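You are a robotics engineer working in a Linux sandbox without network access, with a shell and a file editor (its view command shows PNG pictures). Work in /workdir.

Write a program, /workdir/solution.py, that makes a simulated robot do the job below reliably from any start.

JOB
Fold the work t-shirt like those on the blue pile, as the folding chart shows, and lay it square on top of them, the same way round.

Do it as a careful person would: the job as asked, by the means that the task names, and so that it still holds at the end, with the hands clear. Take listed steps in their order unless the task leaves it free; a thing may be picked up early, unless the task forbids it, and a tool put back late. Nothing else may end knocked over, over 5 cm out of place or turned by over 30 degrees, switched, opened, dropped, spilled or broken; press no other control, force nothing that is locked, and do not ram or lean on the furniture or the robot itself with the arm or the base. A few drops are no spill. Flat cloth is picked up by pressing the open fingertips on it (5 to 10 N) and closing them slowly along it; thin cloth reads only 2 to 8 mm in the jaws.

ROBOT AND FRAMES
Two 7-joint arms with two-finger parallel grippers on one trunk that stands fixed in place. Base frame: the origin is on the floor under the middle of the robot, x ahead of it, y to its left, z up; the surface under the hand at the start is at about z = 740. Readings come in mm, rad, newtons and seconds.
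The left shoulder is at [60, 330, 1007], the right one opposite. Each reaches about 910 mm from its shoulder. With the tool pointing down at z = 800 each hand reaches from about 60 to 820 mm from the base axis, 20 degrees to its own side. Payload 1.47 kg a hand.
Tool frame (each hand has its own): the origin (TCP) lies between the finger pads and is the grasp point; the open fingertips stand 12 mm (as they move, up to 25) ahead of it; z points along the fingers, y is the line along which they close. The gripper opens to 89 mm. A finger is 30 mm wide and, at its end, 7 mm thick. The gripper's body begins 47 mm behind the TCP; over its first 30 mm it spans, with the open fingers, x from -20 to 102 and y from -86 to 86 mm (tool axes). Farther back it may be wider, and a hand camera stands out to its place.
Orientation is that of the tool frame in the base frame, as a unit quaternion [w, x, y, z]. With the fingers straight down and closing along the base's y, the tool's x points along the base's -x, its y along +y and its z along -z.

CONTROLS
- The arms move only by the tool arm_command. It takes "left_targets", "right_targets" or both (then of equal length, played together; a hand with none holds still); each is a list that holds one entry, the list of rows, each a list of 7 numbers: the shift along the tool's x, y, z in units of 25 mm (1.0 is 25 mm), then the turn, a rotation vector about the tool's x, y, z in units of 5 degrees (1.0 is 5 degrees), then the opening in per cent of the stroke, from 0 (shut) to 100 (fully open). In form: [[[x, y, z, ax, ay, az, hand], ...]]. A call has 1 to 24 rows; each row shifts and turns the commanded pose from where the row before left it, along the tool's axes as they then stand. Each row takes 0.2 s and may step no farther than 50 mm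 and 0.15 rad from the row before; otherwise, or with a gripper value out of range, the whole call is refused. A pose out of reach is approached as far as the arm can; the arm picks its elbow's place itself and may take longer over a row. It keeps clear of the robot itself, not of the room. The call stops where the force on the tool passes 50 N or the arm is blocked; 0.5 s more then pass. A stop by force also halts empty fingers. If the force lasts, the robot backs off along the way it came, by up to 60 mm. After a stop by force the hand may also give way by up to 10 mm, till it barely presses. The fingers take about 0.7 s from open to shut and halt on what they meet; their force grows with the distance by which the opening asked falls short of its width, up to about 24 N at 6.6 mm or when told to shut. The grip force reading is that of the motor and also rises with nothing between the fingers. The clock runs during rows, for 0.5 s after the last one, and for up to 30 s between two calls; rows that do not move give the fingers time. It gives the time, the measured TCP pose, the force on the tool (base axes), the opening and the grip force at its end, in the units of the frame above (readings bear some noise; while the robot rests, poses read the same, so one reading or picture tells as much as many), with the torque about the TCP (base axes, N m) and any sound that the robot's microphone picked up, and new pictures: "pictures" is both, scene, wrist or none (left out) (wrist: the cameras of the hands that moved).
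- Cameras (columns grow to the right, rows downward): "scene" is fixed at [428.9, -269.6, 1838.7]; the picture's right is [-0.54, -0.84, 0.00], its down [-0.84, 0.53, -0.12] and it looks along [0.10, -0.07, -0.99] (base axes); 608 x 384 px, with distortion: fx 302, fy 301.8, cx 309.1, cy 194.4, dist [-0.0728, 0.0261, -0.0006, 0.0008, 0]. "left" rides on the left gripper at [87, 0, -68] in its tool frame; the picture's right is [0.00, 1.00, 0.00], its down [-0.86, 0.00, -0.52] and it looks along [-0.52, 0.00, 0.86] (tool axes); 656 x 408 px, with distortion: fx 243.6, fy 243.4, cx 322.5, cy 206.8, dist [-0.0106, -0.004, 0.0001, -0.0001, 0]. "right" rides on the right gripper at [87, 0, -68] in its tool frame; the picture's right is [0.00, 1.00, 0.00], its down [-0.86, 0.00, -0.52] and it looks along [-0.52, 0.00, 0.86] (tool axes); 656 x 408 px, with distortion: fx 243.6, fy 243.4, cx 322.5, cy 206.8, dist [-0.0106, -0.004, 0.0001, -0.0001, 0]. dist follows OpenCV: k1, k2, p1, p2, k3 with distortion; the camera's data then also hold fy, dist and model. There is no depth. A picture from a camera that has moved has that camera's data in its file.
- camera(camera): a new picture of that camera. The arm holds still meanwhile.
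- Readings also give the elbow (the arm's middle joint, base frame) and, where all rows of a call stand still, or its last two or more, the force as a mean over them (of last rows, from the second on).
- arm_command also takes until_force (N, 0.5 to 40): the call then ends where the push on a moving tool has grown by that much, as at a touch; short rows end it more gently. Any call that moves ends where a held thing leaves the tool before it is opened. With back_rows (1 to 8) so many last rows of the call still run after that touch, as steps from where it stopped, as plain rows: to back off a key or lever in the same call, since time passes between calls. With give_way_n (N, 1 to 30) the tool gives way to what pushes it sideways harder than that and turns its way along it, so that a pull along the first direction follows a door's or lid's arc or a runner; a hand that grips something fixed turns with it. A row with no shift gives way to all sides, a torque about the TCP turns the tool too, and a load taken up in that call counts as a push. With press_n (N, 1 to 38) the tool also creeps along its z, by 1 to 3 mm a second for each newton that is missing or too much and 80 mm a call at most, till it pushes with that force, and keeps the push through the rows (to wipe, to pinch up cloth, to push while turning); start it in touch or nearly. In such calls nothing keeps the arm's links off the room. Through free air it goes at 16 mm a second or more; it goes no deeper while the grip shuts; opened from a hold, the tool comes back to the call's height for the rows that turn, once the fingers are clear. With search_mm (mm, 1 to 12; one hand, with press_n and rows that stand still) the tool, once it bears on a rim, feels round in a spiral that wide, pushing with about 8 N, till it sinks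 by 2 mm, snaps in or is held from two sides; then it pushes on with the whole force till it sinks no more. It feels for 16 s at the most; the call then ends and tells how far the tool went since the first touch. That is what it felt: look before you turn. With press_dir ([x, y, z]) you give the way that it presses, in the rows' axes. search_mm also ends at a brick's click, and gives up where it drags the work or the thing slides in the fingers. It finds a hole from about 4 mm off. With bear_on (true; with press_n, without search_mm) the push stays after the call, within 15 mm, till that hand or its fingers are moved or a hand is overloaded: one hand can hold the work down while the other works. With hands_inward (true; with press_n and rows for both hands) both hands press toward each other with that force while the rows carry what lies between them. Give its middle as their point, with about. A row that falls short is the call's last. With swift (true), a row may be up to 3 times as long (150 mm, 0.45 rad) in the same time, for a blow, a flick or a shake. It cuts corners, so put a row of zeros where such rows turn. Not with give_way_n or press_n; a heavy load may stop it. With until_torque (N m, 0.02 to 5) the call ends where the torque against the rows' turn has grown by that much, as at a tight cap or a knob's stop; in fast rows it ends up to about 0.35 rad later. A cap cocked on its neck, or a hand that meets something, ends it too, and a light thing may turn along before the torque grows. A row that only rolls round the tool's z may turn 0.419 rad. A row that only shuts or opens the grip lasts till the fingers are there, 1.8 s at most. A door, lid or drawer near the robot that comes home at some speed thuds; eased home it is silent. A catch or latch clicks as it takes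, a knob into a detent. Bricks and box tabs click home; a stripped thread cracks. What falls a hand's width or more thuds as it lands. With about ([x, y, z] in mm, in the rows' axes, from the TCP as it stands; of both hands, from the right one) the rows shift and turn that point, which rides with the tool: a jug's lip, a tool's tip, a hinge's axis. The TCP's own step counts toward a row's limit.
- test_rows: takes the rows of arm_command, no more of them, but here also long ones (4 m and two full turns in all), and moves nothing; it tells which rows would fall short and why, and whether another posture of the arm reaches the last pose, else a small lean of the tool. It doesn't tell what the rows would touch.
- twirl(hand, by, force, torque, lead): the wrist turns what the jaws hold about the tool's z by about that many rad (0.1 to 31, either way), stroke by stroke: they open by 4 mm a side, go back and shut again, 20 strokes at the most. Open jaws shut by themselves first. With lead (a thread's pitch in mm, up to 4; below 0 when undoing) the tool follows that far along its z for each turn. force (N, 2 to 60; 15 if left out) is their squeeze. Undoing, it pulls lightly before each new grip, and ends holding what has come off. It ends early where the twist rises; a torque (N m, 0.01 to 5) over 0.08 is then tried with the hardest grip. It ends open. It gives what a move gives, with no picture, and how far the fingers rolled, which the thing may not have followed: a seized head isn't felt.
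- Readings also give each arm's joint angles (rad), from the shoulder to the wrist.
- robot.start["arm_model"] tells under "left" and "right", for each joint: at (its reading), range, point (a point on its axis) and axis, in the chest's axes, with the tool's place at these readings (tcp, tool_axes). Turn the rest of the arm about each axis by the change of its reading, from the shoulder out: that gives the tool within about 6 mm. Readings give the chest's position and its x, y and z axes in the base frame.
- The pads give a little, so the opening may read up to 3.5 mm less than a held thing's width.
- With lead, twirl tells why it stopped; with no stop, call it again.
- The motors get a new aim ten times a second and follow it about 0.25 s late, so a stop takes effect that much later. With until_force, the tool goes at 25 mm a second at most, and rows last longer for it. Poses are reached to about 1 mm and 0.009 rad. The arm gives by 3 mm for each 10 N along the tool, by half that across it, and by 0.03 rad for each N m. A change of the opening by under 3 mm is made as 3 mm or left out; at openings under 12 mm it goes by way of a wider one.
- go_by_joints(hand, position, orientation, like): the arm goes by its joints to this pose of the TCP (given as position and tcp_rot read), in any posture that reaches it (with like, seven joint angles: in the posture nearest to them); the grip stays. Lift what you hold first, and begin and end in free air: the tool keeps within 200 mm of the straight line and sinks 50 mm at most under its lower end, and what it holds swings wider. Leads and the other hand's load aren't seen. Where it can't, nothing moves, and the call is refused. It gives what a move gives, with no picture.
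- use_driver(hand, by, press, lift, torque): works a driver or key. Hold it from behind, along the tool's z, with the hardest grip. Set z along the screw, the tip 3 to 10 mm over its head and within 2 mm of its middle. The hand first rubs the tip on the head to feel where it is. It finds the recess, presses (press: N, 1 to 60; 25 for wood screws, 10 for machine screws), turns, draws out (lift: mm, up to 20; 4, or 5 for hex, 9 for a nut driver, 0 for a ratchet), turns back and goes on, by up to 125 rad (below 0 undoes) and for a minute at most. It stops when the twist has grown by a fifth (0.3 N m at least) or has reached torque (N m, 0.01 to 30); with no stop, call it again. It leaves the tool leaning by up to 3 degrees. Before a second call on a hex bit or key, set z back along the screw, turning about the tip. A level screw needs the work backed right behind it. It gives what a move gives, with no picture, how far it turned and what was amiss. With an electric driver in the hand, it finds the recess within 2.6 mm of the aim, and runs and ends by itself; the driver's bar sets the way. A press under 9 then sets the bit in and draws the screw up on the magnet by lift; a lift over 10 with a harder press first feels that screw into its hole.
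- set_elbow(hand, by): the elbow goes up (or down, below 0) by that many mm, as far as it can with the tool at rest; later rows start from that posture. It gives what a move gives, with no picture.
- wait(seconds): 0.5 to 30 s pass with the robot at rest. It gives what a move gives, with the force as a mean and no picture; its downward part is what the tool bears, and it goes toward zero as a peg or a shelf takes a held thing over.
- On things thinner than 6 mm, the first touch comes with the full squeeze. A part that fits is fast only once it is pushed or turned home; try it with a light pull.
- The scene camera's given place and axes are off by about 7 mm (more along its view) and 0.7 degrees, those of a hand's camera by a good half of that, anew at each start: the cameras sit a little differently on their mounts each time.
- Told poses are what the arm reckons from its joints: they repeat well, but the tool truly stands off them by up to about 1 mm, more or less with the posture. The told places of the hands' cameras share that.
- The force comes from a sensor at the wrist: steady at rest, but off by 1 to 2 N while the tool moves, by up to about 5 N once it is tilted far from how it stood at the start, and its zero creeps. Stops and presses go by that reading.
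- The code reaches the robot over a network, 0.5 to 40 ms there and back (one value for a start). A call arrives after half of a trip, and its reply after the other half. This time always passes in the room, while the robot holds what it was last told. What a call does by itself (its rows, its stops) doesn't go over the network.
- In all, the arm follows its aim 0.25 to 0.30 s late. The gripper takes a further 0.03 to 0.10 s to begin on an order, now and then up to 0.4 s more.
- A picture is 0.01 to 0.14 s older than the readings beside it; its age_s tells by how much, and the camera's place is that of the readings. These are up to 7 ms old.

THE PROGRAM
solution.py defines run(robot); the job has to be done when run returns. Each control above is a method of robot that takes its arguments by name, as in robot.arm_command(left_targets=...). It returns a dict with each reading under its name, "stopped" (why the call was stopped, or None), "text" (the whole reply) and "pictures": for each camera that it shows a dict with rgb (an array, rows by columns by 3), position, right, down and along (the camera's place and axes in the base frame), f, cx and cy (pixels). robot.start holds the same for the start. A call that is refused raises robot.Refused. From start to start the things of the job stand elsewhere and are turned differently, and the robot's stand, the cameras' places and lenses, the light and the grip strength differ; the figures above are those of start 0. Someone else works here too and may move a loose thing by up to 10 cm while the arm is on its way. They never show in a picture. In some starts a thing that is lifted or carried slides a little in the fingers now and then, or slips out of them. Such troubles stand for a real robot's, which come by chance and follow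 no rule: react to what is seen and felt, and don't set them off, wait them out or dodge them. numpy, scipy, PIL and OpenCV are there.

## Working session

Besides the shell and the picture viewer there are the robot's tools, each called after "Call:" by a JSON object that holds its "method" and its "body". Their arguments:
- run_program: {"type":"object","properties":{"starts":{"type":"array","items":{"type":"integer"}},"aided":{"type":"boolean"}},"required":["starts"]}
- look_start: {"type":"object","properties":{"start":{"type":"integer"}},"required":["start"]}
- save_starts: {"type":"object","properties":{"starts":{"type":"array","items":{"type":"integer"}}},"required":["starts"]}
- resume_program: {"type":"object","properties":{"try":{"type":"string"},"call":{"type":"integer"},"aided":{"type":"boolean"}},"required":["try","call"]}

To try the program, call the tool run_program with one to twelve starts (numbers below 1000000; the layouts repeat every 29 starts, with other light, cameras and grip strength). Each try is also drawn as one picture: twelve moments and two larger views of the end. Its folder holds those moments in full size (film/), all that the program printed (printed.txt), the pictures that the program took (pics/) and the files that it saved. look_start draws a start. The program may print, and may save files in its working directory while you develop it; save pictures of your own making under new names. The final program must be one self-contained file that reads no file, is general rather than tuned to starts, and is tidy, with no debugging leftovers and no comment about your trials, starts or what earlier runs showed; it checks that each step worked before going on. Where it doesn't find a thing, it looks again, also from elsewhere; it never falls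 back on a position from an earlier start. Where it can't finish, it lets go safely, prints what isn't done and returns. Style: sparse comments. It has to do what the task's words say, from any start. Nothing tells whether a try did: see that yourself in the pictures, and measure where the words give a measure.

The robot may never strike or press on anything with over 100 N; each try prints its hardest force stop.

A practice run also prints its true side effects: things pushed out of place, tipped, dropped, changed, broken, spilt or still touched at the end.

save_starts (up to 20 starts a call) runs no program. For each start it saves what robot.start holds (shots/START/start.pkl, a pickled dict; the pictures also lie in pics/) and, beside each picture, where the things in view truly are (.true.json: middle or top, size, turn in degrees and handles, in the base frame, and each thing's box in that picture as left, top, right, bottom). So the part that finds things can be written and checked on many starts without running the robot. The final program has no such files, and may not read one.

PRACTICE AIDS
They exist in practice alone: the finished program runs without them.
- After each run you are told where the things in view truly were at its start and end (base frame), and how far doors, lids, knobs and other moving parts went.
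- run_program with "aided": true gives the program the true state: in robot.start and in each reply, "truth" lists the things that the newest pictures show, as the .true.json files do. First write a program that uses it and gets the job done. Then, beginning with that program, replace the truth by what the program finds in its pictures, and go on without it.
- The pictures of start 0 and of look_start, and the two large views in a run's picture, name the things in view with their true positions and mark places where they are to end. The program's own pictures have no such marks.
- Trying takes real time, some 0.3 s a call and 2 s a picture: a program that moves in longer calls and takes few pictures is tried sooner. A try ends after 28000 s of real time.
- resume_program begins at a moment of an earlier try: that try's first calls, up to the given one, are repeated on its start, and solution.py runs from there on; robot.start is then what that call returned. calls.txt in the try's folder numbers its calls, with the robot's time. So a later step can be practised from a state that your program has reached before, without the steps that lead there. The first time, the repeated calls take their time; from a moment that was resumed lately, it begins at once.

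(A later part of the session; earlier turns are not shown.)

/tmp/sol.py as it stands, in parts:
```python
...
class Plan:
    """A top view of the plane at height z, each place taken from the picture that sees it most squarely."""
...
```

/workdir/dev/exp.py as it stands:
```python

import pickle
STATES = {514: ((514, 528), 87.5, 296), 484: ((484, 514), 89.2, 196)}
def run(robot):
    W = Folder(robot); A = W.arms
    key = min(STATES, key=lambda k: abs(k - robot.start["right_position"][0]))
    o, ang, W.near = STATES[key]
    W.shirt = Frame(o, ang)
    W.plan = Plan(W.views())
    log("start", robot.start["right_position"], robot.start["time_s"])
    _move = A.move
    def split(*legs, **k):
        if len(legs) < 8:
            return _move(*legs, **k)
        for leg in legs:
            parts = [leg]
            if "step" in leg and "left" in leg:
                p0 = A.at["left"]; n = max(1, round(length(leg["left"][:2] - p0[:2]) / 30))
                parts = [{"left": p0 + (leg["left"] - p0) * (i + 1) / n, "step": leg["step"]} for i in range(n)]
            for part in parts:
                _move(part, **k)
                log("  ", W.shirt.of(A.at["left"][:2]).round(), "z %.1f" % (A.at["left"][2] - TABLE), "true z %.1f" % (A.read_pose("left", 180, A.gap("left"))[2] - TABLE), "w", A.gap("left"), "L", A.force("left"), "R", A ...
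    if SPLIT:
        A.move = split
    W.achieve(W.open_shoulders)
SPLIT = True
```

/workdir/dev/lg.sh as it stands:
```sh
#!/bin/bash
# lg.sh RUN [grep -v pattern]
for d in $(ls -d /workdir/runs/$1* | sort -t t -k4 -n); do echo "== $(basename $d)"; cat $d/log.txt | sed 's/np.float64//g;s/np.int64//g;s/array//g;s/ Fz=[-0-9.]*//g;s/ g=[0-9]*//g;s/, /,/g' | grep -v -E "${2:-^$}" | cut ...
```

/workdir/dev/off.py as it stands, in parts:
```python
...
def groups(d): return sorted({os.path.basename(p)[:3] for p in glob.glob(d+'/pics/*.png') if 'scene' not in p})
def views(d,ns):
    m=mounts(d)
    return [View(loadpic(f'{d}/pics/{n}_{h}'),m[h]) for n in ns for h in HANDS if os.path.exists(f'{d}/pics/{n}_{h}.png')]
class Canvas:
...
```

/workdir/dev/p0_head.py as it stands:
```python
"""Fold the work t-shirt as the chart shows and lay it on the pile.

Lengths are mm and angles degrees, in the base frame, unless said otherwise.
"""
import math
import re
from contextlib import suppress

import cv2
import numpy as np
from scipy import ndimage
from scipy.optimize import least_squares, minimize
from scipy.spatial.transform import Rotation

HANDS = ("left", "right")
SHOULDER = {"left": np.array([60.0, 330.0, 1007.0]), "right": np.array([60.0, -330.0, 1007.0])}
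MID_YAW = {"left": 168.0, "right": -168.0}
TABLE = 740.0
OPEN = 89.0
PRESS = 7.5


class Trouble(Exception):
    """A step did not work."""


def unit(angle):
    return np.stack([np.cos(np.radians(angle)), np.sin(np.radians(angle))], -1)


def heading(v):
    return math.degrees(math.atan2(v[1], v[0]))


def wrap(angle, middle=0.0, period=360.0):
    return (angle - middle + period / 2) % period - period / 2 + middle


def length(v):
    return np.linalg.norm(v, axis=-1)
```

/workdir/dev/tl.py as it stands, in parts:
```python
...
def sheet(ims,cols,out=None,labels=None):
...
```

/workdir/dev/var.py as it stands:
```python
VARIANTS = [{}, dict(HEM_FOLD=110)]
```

```bash
cd /workdir/dev; cat off.py; sed -n 1,25p ../runs/040_start1150/calls.txt | cut -c1-200; cat ../runs/042_start1150/log.txt | cut -c1-200; sed -i 's/^SPLIT = True/SPLIT = False/' exp.py; ./mk.sh p0_head.py p1_arms.py p2_eyes.py p3_find.py p4_hands.py p5_job.py dbg.py var.py exp.py
```

```text
import sys,glob,os,json,pickle,time
import numpy as np,cv2
from tl import loadpic,sheet
for f in ('p0_head.py','p1_arms.py','p2_eyes.py','p3_find.py'):
    if os.path.exists('/workdir/dev/'+f): exec(compile(open('/workdir/dev/'+f).read(),f,'exec'))
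np.set_printoptions(precision=1,suppress=True,linewidth=170)
def dirs(run): return sorted(glob.glob(f'/workdir/runs/{run}' + ('' if '_' in run else '_*')),key=lambda d:int(d.split('start')[-1]))
_m={}
def mounts(d):
    s=int(d.split('start')[-1])
    cache=f'/tmp/mount{s}.pkl'
    if os.path.exists(cache): return pickle.load(open(cache,'rb'))
    m={}
    for h in HANDS:
        for p in sorted(glob.glob(f'{d}/pics/*_{h}.png'))[:4]:
            m[h]=find_mount(loadpic(p))
            if m[h] is not None: break
    pickle.dump(m,open(cache,'wb')); return m
def groups(d): return sorted({os.path.basename(p)[:3] for p in glob.glob(d+'/pics/*.png') if 'scene' not in p})
def views(d,ns):
    m=mounts(d)
    return [View(loadpic(f'{d}/pics/{n}_{h}'),m[h]) for n in ns for h in HANDS if os.path.exists(f'{d}/pics/{n}_{h}.png')]
class Canvas:
    def __init__(s,plan,X=(130,950),Y=(-400,620),res=2.0,edge=False):
        s.X,s.Y,s.res=X,Y,res
        g=np.stack(np.meshgrid(np.arange(X[1],X[0],-res),np.arange(Y[1],Y[0],-res),indexing='ij'),-1)
        uv=cells(g).astype(np.float32)
        rgb=plan.rgb; med=np.median(rgb[plan.cloth].max(1)) if plan.cloth.any() else 100
        s.im=np.ascontiguousarray(np.clip(255*(cv2.remap(rgb,uv,None,cv2.INTER_CUBIC).clip(0)*(150/med)/255)**0.9,0,255).astype(np.uint8)[...,::-1])
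        if edge:
            m=cv2.remap(plan.cloth.astype(np.uint8),uv,None,cv2.INTER_NEAREST)
            cv2.drawContours(s.im,cv2.findContours(m,cv2.RETR_LIST,cv2.CHAIN_APPROX_NONE)[0],-1,(0,255,255),1)
        from tl import drawgrid; drawgrid(s.im,X,Y,res)
    def px(s,p): return (int(round((s.Y[1]-p[1])/s.res)),int(round((s.X[1]-p[0])/s.res)))
    def dot(s,p,c=(0,255,0),r=3): cv2.circle(s.im,s.px(p),r,c,-1)
    def line(s,P,c=(0,255,0),closed=False): cv2.polylines(s.im,[np.array([s.px(p) for p in P])],closed,c,1,cv2.LINE_AA)
1 1.2 s arm_command
2 4.1 s go_by_joints
3 9.3 s go_by_joints
4 10.6 s arm_command
5 13.4 s arm_command
6 16.4 s arm_command
7 17.9 s arm_command
8 19.2 s arm_command
9 20.1 s arm_command
10 22.4 s arm_command
11 27.9 s arm_command
12 31.2 s arm_command
13 37.5 s arm_command
14 40.2 s arm_command
15 44.5 s arm_command
16 47.0 s go_by_joints
17 52.3 s arm_command
18 57.6 s arm_command
19 59.5 s arm_command
20 63.7 s arm_command
21 67.0 s arm_command
22 68.2 s arm_command
23 69.1 s arm_command
24 70.0 s arm_command
25 72.2 s arm_command
start [505.4, -31.7, 1202.2] 44.5
-- open_shoulders t=44
lack -128 71
lack 128 83
   [-128.  194.] z 60.0 true z 59.9 w 0.0 L [ 0.3  0.4 -0.2] R [0.  0.1 0.2]
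   [-128.  194.] z 30.0 true z 30.8 w 0.0 L [-0.2  0.5 -0.1] R [0.  0.  0.1]
   [-128.  189.] z 7.5 true z 7.0 w 0.0 L [-0.2  0.5  0.1] R [-0.4 -0.5  1.8]
   [-128.  165.] z 7.0 true z 6.6 w 0.0 L [0.  0.5 0.2] R [-0.4 -0.5  2.6]
   [-128.  140.] z 6.5 true z 6.3 w 0.0 L [-0.1  1.  -0.2] R [-0.5 -0.6  2.6]
   [-128.  116.] z 11.5 true z 11.2 w 0.0 L [ 0.2  0.2 -0.2] R [-0.4 -0.5  2.6]
   [-128.   91.] z 16.4 true z 16.0 w 0.0 L [-0.3  0.4  0. ] R [-0.4 -0.7  2.4]
   [-128.   61.] z 15.7 true z 15.9 w 0.0 L [0.2 0.3 0.1] R [-0.3 -0.6  2.5]
   [-128.   32.] z 15.1 true z 16.1 w 0.0 L [ 0.1  0.  -0.2] R [-0.3 -0.5  2.4]
   [-128.    2.] z 14.4 true z 13.5 w 0.0 L [ 0.3  0.3 -0.2] R [-0.4 -0.6  2.3]
   [-128.  -13.] z 45.0 true z 45.5 w 19.9 L [0.2 0.2 0.1] R [-0.2 -0.4  2.4]
   [-128.  -13.] z 75.0 true z 74.7 w 19.9 L [ 0.1  0.4 -0.5] R [ 0.1 -0.4 -0.9]
   [128. 219.] z 60.0 true z 60.2 w 0.0 L [-0.2  0.2  0.2] R [-0.2 -0.1  0.2]
   [128. 219.] z 30.0 true z 30.1 w 0.0 L [-0.2  0.4 -0.1] R [-0.9  0.2  0. ]
   [128. 214.] z 7.5 true z 7.8 w 0.0 L [0.4 0.5 0.1] R [-0.6  0.2  2.8]
   [128. 187.] z 7.0 true z 7.3 w 0.0 L [0.1 0.1 0.3] R [-0.8  0.2  3.1]
   [128. 160.] z 6.5 true z 5.7 w 0.0 L [-0.2  0.2  0.1] R [-0.5  0.3  3.5]
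   [128. 131.] z 12.3 true z 12.2 w 0.0 L [ 0.   0.7 -0.1] R [-0.2  0.1  3.5]
   [128. 102.] z 18.2 true z 18.1 w 0.0 L [-0.3  0.  -0.1] R [-0.3  0.   3.9]
   [128.  69.] z 17.5 true z 18.1 w 0.0 L [0.  0.5 0.1] R [-0.3 -0.3  3.9]
   [128.  36.] z 16.8 true z 16.6 w 0.0 L [ 0.4  0.1 -0.1] R [-0.5  0.   3.6]
   [128.   2.] z 16.2 true z 16.4 w 0.0 L [ 0.4 -0.1  0. ] R [-0.4  0.1  3.5]
   [128. -13.] z 45.0 true z 45.0 w 20.4 L [ 0.2 -0.2 -0.2] R [-0.6  0.2  3.6]
   [128. -13.] z 75.0 true z 75.1 w 20.4 L [ 0.   0.1 -0.1] R [-0.4  0.2 -0.1]
refit [516. 512.] 87.4 0.63
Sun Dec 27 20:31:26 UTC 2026
```

Call:
{"method": "resume_program", "body": {"try": "040_start1150", "call": 15, "aided": true}}

```text
start 1150: the program ran to its end; ended at 66 s after 5 calls; force stops 0; side effects: none; picture: runs/043_start1150/film.png
truly, at the start (base frame, mm): work t-shirt middle [530.0, -23.0, 751.0], its own corners (two of the hem, then the upper outer ends) [[678.0, 18.0, 766.0], [416.0, 68.0, 790.0], [694.0, -290.0, 741.0], [361.0, 255.0, 741.0]], the middle of its top edge [689.0, 92.0, 742.0], 47% lying open
truly, at the end (base frame, mm): work t-shirt middle [506.0, 207.0, 738.0], its own corners (two of the hem, then the upper outer ends) [[730.0, -129.0, 742.0], [298.0, -120.0, 714.0], [257.0, 377.0, 624.0], [821.0, 364.0, 748.0]], the middle of its top edge [504.0, 444.0, 767.0], 83% lying open
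```

```bash
cd /workdir/dev; cat ../runs/043_start1150/log.txt | cut -c1-200; ls ../runs/043_start1150/pics ../runs/040_start1150/pics | head -40; cat pk.py
```

```text
start [505.4, -31.7, 1202.2] 44.5
-- open_shoulders t=44
lack -128 71
lack 128 83
refit [509. 512.] 88.2 0.62
../runs/040_start1150/pics:
000_left.json
000_left.png
000_right.json
000_right.png
000_scene.json
000_scene.png
005_left.json
005_left.png
005_right.json
005_right.png
006_left.json
006_left.png
006_right.json
006_right.png
009_left.json
009_left.png
009_right.json
009_right.png
020_left.json
020_left.png
020_right.json
020_right.png
028_left.json
028_left.png
028_right.json
028_right.png
041_left.json
041_left.png
041_right.json
041_right.png
043_left.json
043_left.png
049_left.json
049_left.png
049_right.json
049_right.png
051_left.json
051_left.png
057_left.json
from off import *
# pk.py RUN idx...: top views from two-handed looks, by index among them
ims=[];labs=[]
X=eval(os.environ.get('X','(350,780)'));Y=eval(os.environ.get('Y','(-130,370)'));res=float(os.environ.get('RES',1.0))
for d in dirs(sys.argv[1]):
    gs=[g for g in groups(d) if len(glob.glob(f'{d}/pics/{g}_[lr]*t.json'))==2 and all(1230<json.load(open(p))['position'][2] and json.load(open(p))['along'][2]<-0.93 for p in glob.glob(f'{d}/pics/{g}_[lr]*t.json'))]
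    for k in sys.argv[2:]:
        try: g=gs[int(k)]
        except IndexError: continue
        ims.append(Canvas(Plan(views(d,[g]),float(os.environ.get('Z',750))),X,Y,res).im);labs.append(os.path.basename(d)+'/'+g)
sheet(ims,int(os.environ.get('C',3)),'/workdir/v/a.png',labs)
```

View /workdir/runs/043_start1150/film.png

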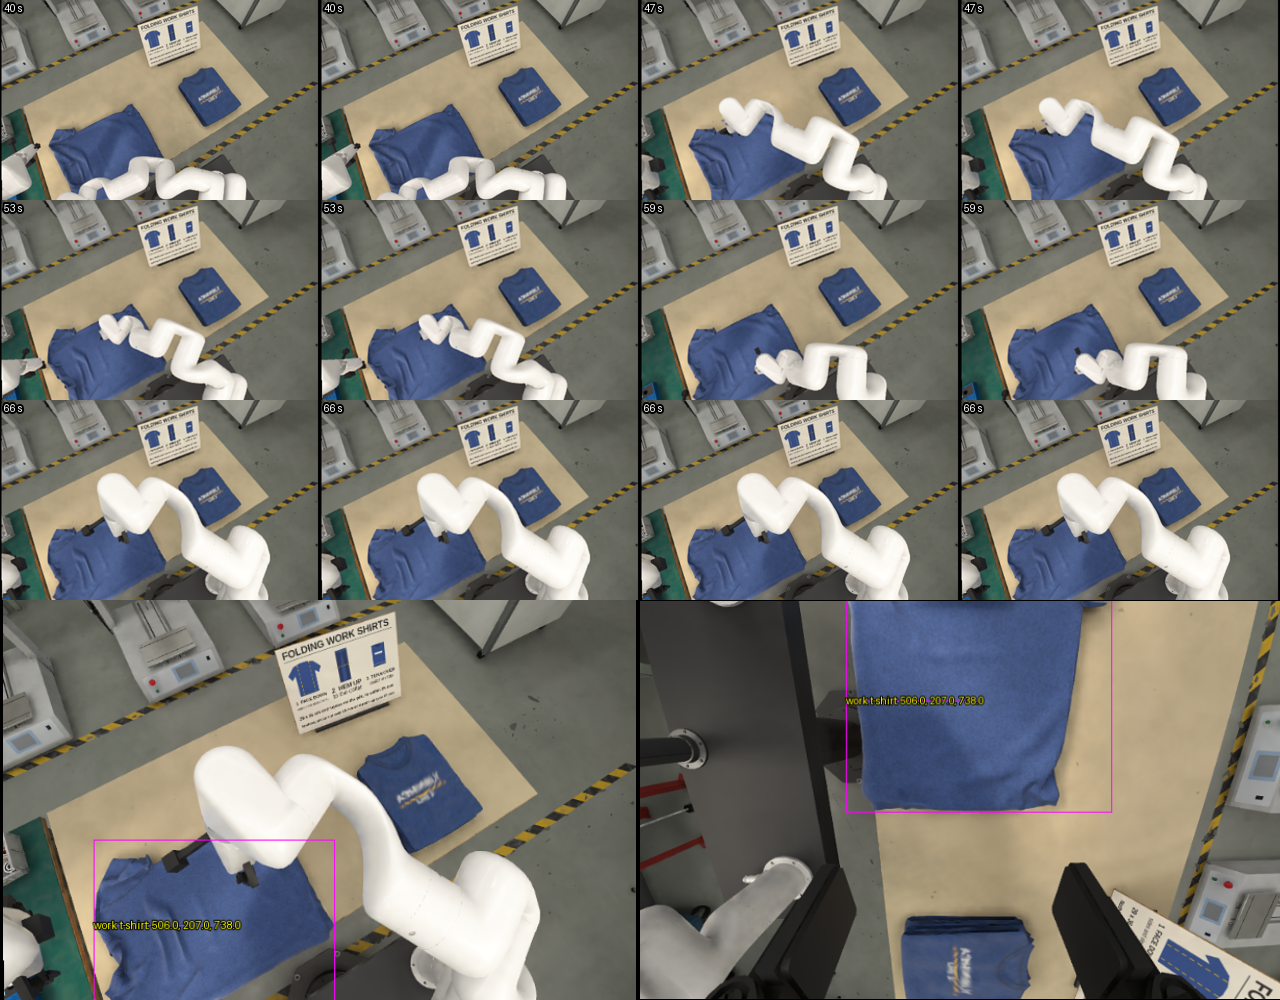

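```bash
cd /workdir/dev; cat > cmp.py <<'E'
from off import *
# cmp.py dir/group ...
ims=[];labs=[]
X=eval(os.environ.get('X','(170,850)'));Y=eval(os.environ.get('Y','(-230,580)'));res=float(os.environ.get('RES',1.8))
for a in sys.argv[1:]:
    d,g=a.split('/'); d='/workdir/runs/'+d
    if g=='-1': g=groups(d)[-1]
    ims.append(Canvas(Plan(views(d,g.split(',')),float(os.environ.get('Z',744))),X,Y,res).im);labs.append(a)
sheet(ims,int(os.environ.get('C',3)),'/workdir/v/a.png',labs)
E
ls ../runs/042_start1150/pics ../runs/043_start1150/pics; python3 cmp.py 040_start1150/009 040_start1150/020 042_start1150/-1 043_start1150/-1 040_start1152/009 040_start1152/020
```

```text
../runs/042_start1150/pics:
021_left.json
021_left.png
021_right.json
021_right.png
053_left.json
053_left.png
053_right.json
053_right.png

../runs/043_start1150/pics:
022_left.json
022_left.png
022_right.json
022_right.png
030_left.json
030_left.png
030_right.json
030_right.png
```

View /workdir/v/a.png

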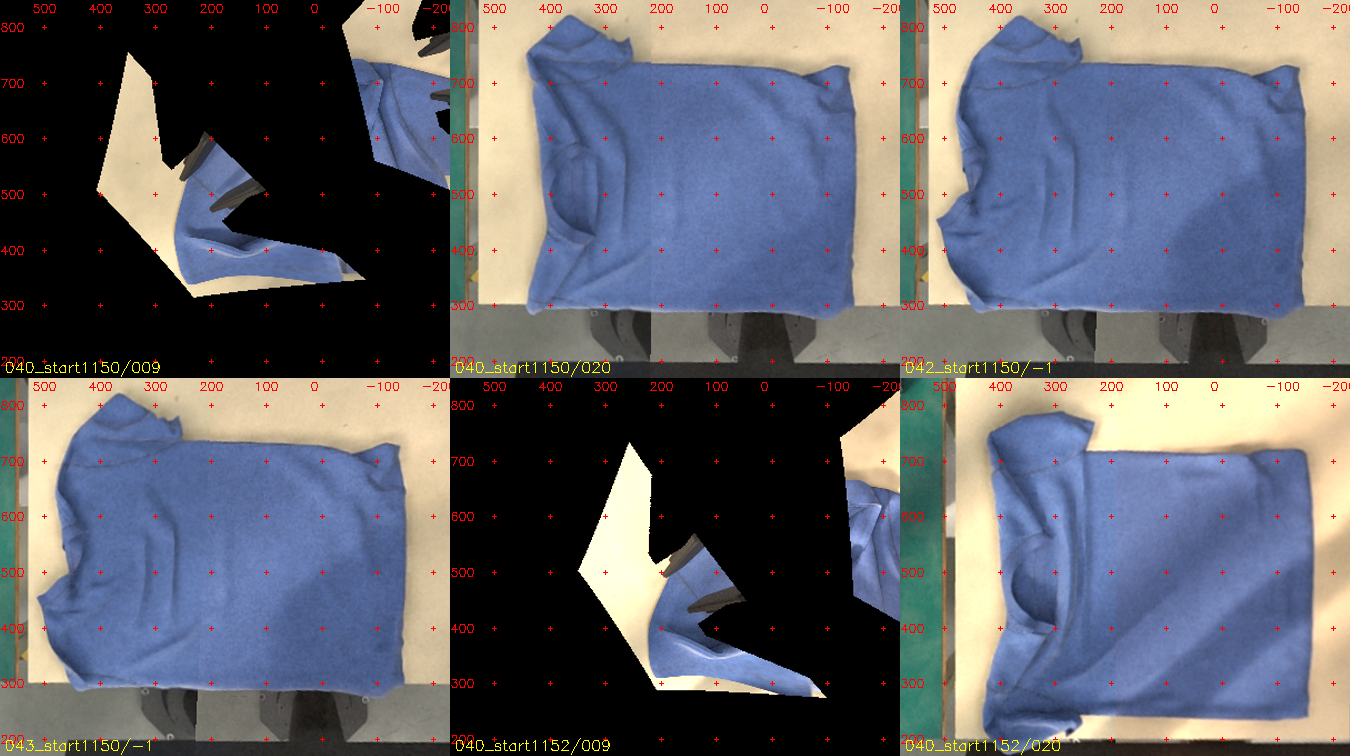

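```bash
cd /workdir/dev; python3 cmp.py 040_start1150/028 040_start1152/028 040_start1148/020 040_start1148/028 038_start1128/020 038_start1128/028; W=200 ./lg.sh 040_start1150 | head -24;  W=200 ./lg.sh 040_start1152 | head -24; ls ../runs/040_start1150/film ../runs/040_start1152/film
```

```text
== 040_start1150
variant    {'HEM_FOLD': 110}
-- spread t=0
pile (([ 527.,-601.]),(-0.1)) 0.92
pinch [([472.0,227.0],0),([689.0,-171.0],0)]
grip     t=22 real=94 l w=4.0 miss=7.4 | r w=3.6 miss=6.9 [[678,15,766],[417,68,790],[694,-288,747],[362,255,741]] [685,87,745] 796.0
refit [514. 528.] 87.5 0.95
-- open_shoulders t=44
lack -128 70
lack 128 83
refit [506. 537.] 80.9 0.66
-- fold_side -1 t=64
corner -1 612 -229
pinch [([689.0,381.0],0),([607.0,-64.0],0)]
grip     t=72 real=575 l w=4.4 miss=4.7 | r w=5.2 miss=9.9 [[612,-72,749],[268,12,731],[272,404,672],[781,379,765]] [507,508,742] 773.0
refit [567. 508.] 90.1 0.74
-- fold_side 1 t=84
corner 1 603 169
-- fold_sleeves t=84
pinch [([365.0,339.0],0)]
LET GO ,least=1.0)
    ~~~~~~~~~~^^^^^^^^^^^^^^
  File "solution.py",line 1027,in g
    r = f(self,*a,**k)
== 040_start1152
variant    {'HEM_FOLD': 110}
-- spread t=0
pile (([ 464.,-641.]),(-6.3)) 0.92
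pinch [([438.0,177.0],0),([591.0,-250.0],0)]
grip     t=23 real=88 l w=4.4 miss=5.7 | r w=4.0 miss=6.5 [[611,-69,767],[363,25,790],[580,-368,754],[338,219,741]] [625,-2,745] 796.0
refit [484. 514.] 89.2 0.94
-- open_shoulders t=44
lack -128 79
lack 128 80
lack -128 27
refit [491. 529.] 76.5 0.51
-- fold_side -1 t=77
corner -1 594 -204
pinch [([661.0,359.0],0),([532.0,-56.0],0)]
grip     t=85 real=644 l w=4.4 miss=6.6 | r w=4.8 miss=8.4 [[543,-40,747],[236,67,752],[195,416,758],[749,359,749]] [484,470,763] 778.0
refit [563. 502.] 86.2 0.74
-- fold_side 1 t=98
-- fold_sleeves t=98
pinch [([696.0,378.0],0)]
LET GO ,least=1.0)
    ~~~~~~~~~~^^^^^^^^^^^^^^
  File "solution.py",line 1027,in g
    r = f(self,*a,**k)
../runs/040_start1150/film:
00_0s.png
01_16s.png
02_22s.png
03_38s.png
04_52s.png
05_58s.png
06_69s.png
07_76s.png
08_89s.png
09_101s.png
10_108s.png
11_117s.png

../runs/040_start1152/film:
00_0s.png
01_16s.png
02_37s.png
03_52s.png
04_64s.png
05_77s.png
06_96s.png
07_107s.png
08_120s.png
09_136s.png
10_161s.png
11_177s.png
```

View /workdir/v/a.png

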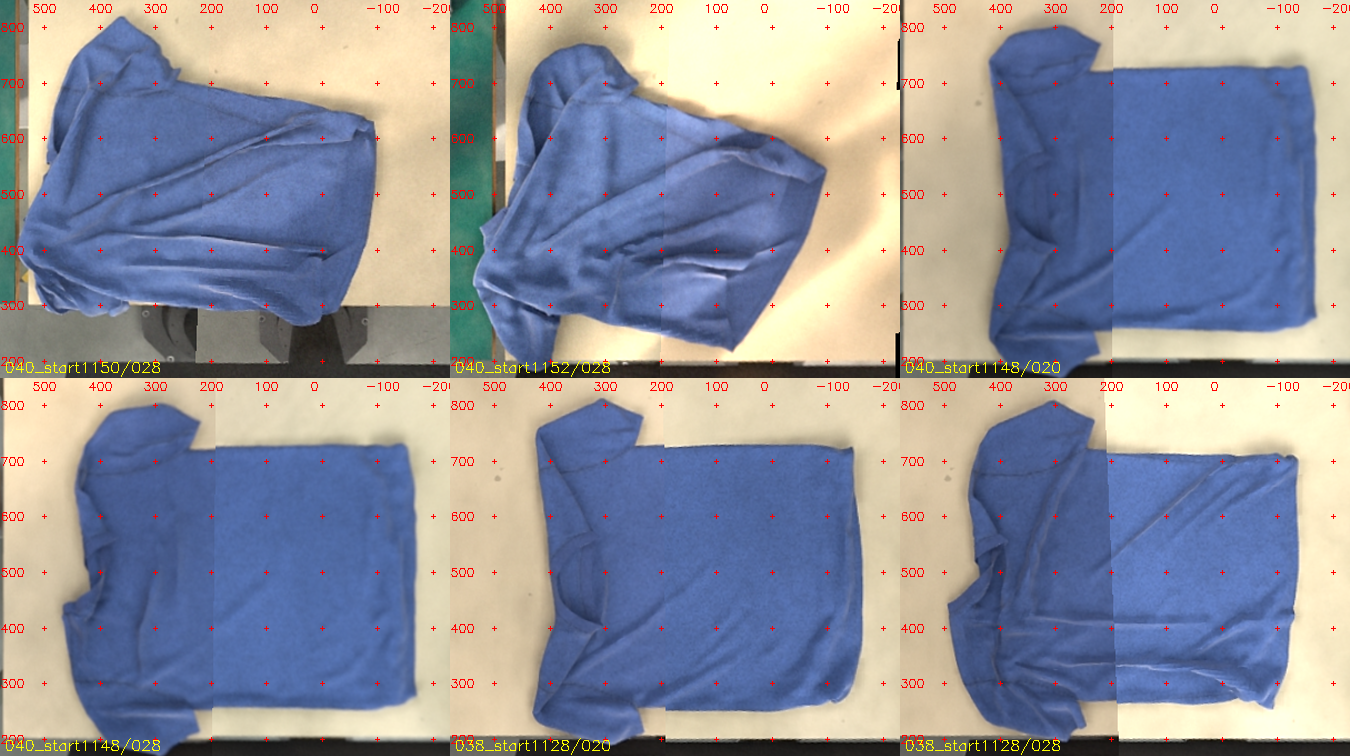

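```bash
cd /workdir/dev; for d in ../runs/03[6-9]_* ../runs/040_*; do awk -v n=$(basename $d) '/^--/{s=$2" "$3} /^pinch/{s=s"+pinch"} /^grip/{sub(/\+pinch/,"",s)} /^  !/{print n, s, substr($0,1,230)}' $d/log.txt; done | cut -c1-270 | grep -v "press" | head -60
```

```text
036_start1108 fold_hem t=141   ! t=148.9 left hand out of reach, approached as far as the arm can: row 15 (row 15: the arm would meet the other arm; short by 10.0 mm and 0.035 rad)
036_start1108 fold_hem t=141+pinch   ! t=155.3 the right wrist leant on something, up to 4 N
036_start1108 fetch_pile t=172   ! t=192.6 stops so far: 1, the hardest at 50 N
036_start1108 fetch_pile t=172   ! t=192.6 stopped in row 14 (right hand): the force on the tool passed its limit at 50 N (the readings are from after the stop); the commanded pose is now the measured one
036_start1108 fetch_pile t=172   ! t=194.8 stops so far: 1, the hardest at 50 N
036_start1108 fetch_pile t=172   ! t=200.1 stops so far: 1, the hardest at 50 N
036_start1108 fetch_pile t=172   ! t=201.5 stops so far: 1, the hardest at 50 N
036_start1108 fetch_pile t=172   ! t=207.0 stops so far: 1, the hardest at 50 N
036_start1108 fetch_pile t=172   ! t=208.7 stops so far: 1, the hardest at 50 N
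036_start1108 fetch_pile t=172   ! t=213.1 stops so far: 1, the hardest at 50 N
036_start1108 fetch_pile t=172   ! t=214.4 stops so far: 1, the hardest at 50 N
036_start1108 fetch_pile t=172   ! t=216.2 stops so far: 1, the hardest at 50 N
036_start1108 fetch_pile t=172   ! t=221.5 stops so far: 1, the hardest at 50 N
036_start1108 fetch_pile t=172   ! t=222.9 stops so far: 1, the hardest at 50 N
036_start1108 turn_over t=223   ! t=225.4 stops so far: 1, the hardest at 50 N
036_start1108 turn_over t=223+pinch   ! t=234.4 stops so far: 1, the hardest at 50 N
036_start1108 turn_over t=223+pinch   ! t=235.8 stops so far: 1, the hardest at 50 N
036_start1108 turn_over t=223+pinch   ! t=236.7 stops so far: 1, the hardest at 50 N
036_start1108 turn_over t=223+pinch   ! t=239.4 stops so far: 1, the hardest at 50 N
036_start1108 turn_over t=223   ! t=244.4 stops so far: 1, the hardest at 50 N
036_start1108 turn_over t=223   ! t=249.7 stops so far: 1, the hardest at 50 N
036_start1108 turn_over t=223   ! t=250.9 stops so far: 1, the hardest at 50 N
036_start1108 turn_over t=223   ! t=255.6 stops so far: 1, the hardest at 50 N
036_start1108 turn_over t=223   ! t=257.6 stops so far: 1, the hardest at 50 N
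036_start1108 turn_over t=223   ! t=259.9 stops so far: 1, the hardest at 50 N
036_start1108 turn_over t=223   ! t=263.4 stops so far: 1, the hardest at 50 N
036_start1108 slide_pile True   ! t=265.8 stops so far: 1, the hardest at 50 N
036_start1108 slide_pile True   ! t=268.2 stops so far: 1, the hardest at 50 N
036_start1108 slide_pile True   ! t=269.7 stops so far: 1, the hardest at 50 N
036_start1108 slide_pile True   ! t=272.5 stops so far: 1, the hardest at 50 N
036_start1108 slide_pile True   ! t=275.4 stops so far: 1, the hardest at 50 N
036_start1108 slide_pile True   ! t=279.7 stops so far: 1, the hardest at 50 N
036_start1108 slide_pile True   ! t=282.9 stops so far: 2, the hardest at 50 N
036_start1108 slide_pile True   ! t=282.9 stopped in row 14 (right hand): the force on the tool passed its limit at 50 N (the readings are from after the stop); the commanded pose is now the measured one
036_start1108 slide_pile True   ! t=285.1 stops so far: 2, the hardest at 50 N
036_start1108 slide_pile True   ! t=288.2 stops so far: 2, the hardest at 50 N
036_start1108 slide_pile True   ! t=289.7 stops so far: 2, the hardest at 50 N
036_start1108 slide_pile True   ! t=291.3 stops so far: 2, the hardest at 50 N
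036_start1109 fold_hem t=143+pinch   ! t=158.0 the left wrist leant on something, up to 5 N
036_start1109 slide_pile True   ! t=260.1 stops so far: 1, the hardest at 50 N
036_start1109 slide_pile True   ! t=260.1 stopped in row 12 (right hand): the force on the tool passed its limit at 50 N (the readings are from after the stop); the commanded pose is now the measured one
036_start1109 slide_pile True   ! t=262.3 stops so far: 1, the hardest at 50 N
036_start1109 slide_pile True   ! t=265.7 stops so far: 1, the hardest at 50 N
036_start1109 slide_pile True   ! t=267.2 stops so far: 1, the hardest at 50 N
036_start1109 slide_pile True   ! t=268.8 stops so far: 1, the hardest at 50 N
036_start1110 turn_over t=200   ! t=206.9 right hand out of reach, approached as far as the arm can: row 4 (row 4: the arm would meet the other arm; short by 4.0 mm and 0.017 rad)
036_start1110 turn_over t=200   ! t=207.6 right hand out of reach, approached as far as the arm can: row 1 (row 1: the arm would meet the other arm; short by 24.0 mm and 0.122 rad)
036_start1110 turn_over t=200   ! t=208.9 right hand out of reach, approached as far as the arm can: row 1 (row 1: the arm would meet the other arm; short by 24.0 mm and 0.122 rad)
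036_start1110 turn_over t=200   ! t=209.7 right hand out of reach, approached as far as the arm can: row 1 (row 1: the arm would meet the other arm; short by 24.0 mm and 0.122 rad)
036_start1110 turn_over t=200   ! t=211.0 right hand out of reach, approached as far as the arm can: row 1 (row 1: the arm would meet the other arm; short by 27.0 mm and 0.14 rad)
036_start1110 turn_over t=200   ! t=211.8 right hand out of reach, approached as far as the arm can: row 1 (row 1: the arm would meet the other arm; short by 27.0 mm and 0.14 rad)
036_start1110 turn_over t=200   ! t=212.6 right hand out of reach, approached as far as the arm can: row 1 (row 1: the arm would meet the other arm; short by 27.0 mm and 0.14 rad)
036_start1110 turn_over t=200   ! t=213.3 right hand out of reach, approached as far as the arm can: row 1 (row 1: the arm would meet the other arm; short by 26.0 mm and 0.14 rad)
036_start1110 turn_over t=200   ! t=214.1 left hand out of reach, approached as far as the arm can: row 1 (row 1: the arm would meet the other arm; short by 5.0 mm and 0.0 rad)
036_start1110 turn_over t=200   ! t=214.1 right hand out of reach, approached as far as the arm can: row 1 (row 1: the arm would meet the other arm; short by 21.0 mm and 0.14 rad)
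036_start1110 turn_over t=200   ! t=214.8 left hand out of reach, approached as far as the arm can: row 1 (row 1: the arm would meet the other arm; short by 5.0 mm and 0.0 rad)
036_start1110 turn_over t=200   ! t=214.8 right hand out of reach, approached as far as the arm can: row 1 (row 1: the arm would meet the other arm; short by 22.0 mm and 0.14 rad)
036_start1110 turn_over t=200   ! t=215.6 left hand out of reach, approached as far as the arm can: row 1 (row 1: the arm would meet the other arm; short by 5.0 mm and 0.0 rad)
036_start1110 turn_over t=200   ! t=215.6 right hand out of reach, approached as far as the arm can: row 1 (row 1: the arm would meet the other arm; short by 22.0 mm and 0.14 rad)
036_start1110 turn_over t=200   ! t=216.4 left hand out of reach, approached as far as the arm can: row 1 (row 1: the arm would meet the other arm; short by 5.0 mm and 0.0 rad)
```

```bash
cd /workdir/dev; for d in ../runs/03[8-9]_* ../runs/040_*; do awk -v n=$(basename $d) '/^--/{s=$2" "$3} /^pinch/{s=s"+pinch"} /^grip/{sub(/\+pinch/,"",s)} /^  !/{print n, s, substr($0,1,230)}' $d/log.txt; done | grep -v "stops so far" | sed 's/out of reach, approached as far as the arm can//;s/the arm would//' | cut -c1-200 | awk '{c[$1" "$2]++; if (c[$1" "$2]<=3) print}' | head -50
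```

```text
038_start1130 slide_pile True   ! t=248.9 stopped in row 24 (right hand): the force on the tool passed its limit at 50 N (the readings are from after the stop); the commanded pose is now the measured 
038_start1131 fetch_pile t=163   ! t=166.7 right hand : row 13 (row 13: joint 1 at its end (1 is at the shoulder); short by 9.0 mm and 0.017 rad)
038_start1131 fetch_pile t=163   ! t=167.5 right hand : row 1 (row 1: joint 1 at its end (1 is at the shoulder); short by 41.0 mm and 0.07 rad)
038_start1131 fetch_pile t=163   ! t=168.2 right hand : row 1 (row 1: joint 1 at its end (1 is at the shoulder); short by 38.0 mm and 0.052 rad)
039_start1130 slide_pile True   ! t=286.0 stopped in row 24 (right hand): the force on the tool changed by as much as was asked; the commanded pose now lies on the row's line, as far along as the tool
039_start1134 check_stack t=271   ! t=271.9 right hand : row 1 (row 1: joint 1 at its end (1 is at the shoulder); short by 4.0 mm and 0.017 rad)
039_start1134 check_stack t=271   ! t=272.6 right hand : row 1 (row 1: joint 1 at its end (1 is at the shoulder); short by 6.0 mm and 0.0 rad)
040_start1142 spread t=0   ! t=28.6 stopped in row 12 (right hand): the held thing left the tool; the commanded pose is now the measured one
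040_start1148 fold_side 1+pinch   ! t=124.3 left hand : row 1 (row 1:  meet the robot's body; short by 29.0 mm and 0.0 rad)
040_start1148 fold_side 1+pinch   ! t=125.0 left hand : row 1 (row 1:  meet the robot's body; short by 38.0 mm and 0.0 rad)
040_start1148 fold_side 1+pinch   ! t=125.8 left hand : row 1 (row 1:  meet the robot's body; short by 39.0 mm and 0.0 rad)
040_start1152 fold_sleeves t=98+pinch+pinch   ! t=135.4 left hand : row 1 (row 1:  meet the robot's body; short by 32.0 mm and 0.0 rad)
040_start1152 fold_sleeves t=98+pinch+pinch   ! t=136.1 left hand : row 1 (row 1:  meet the robot's body; short by 40.0 mm and 0.0 rad)
040_start1152 fold_sleeves t=98+pinch+pinch   ! t=136.9 left hand : row 1 (row 1:  meet the robot's body; short by 41.0 mm and 0.0 rad)
```

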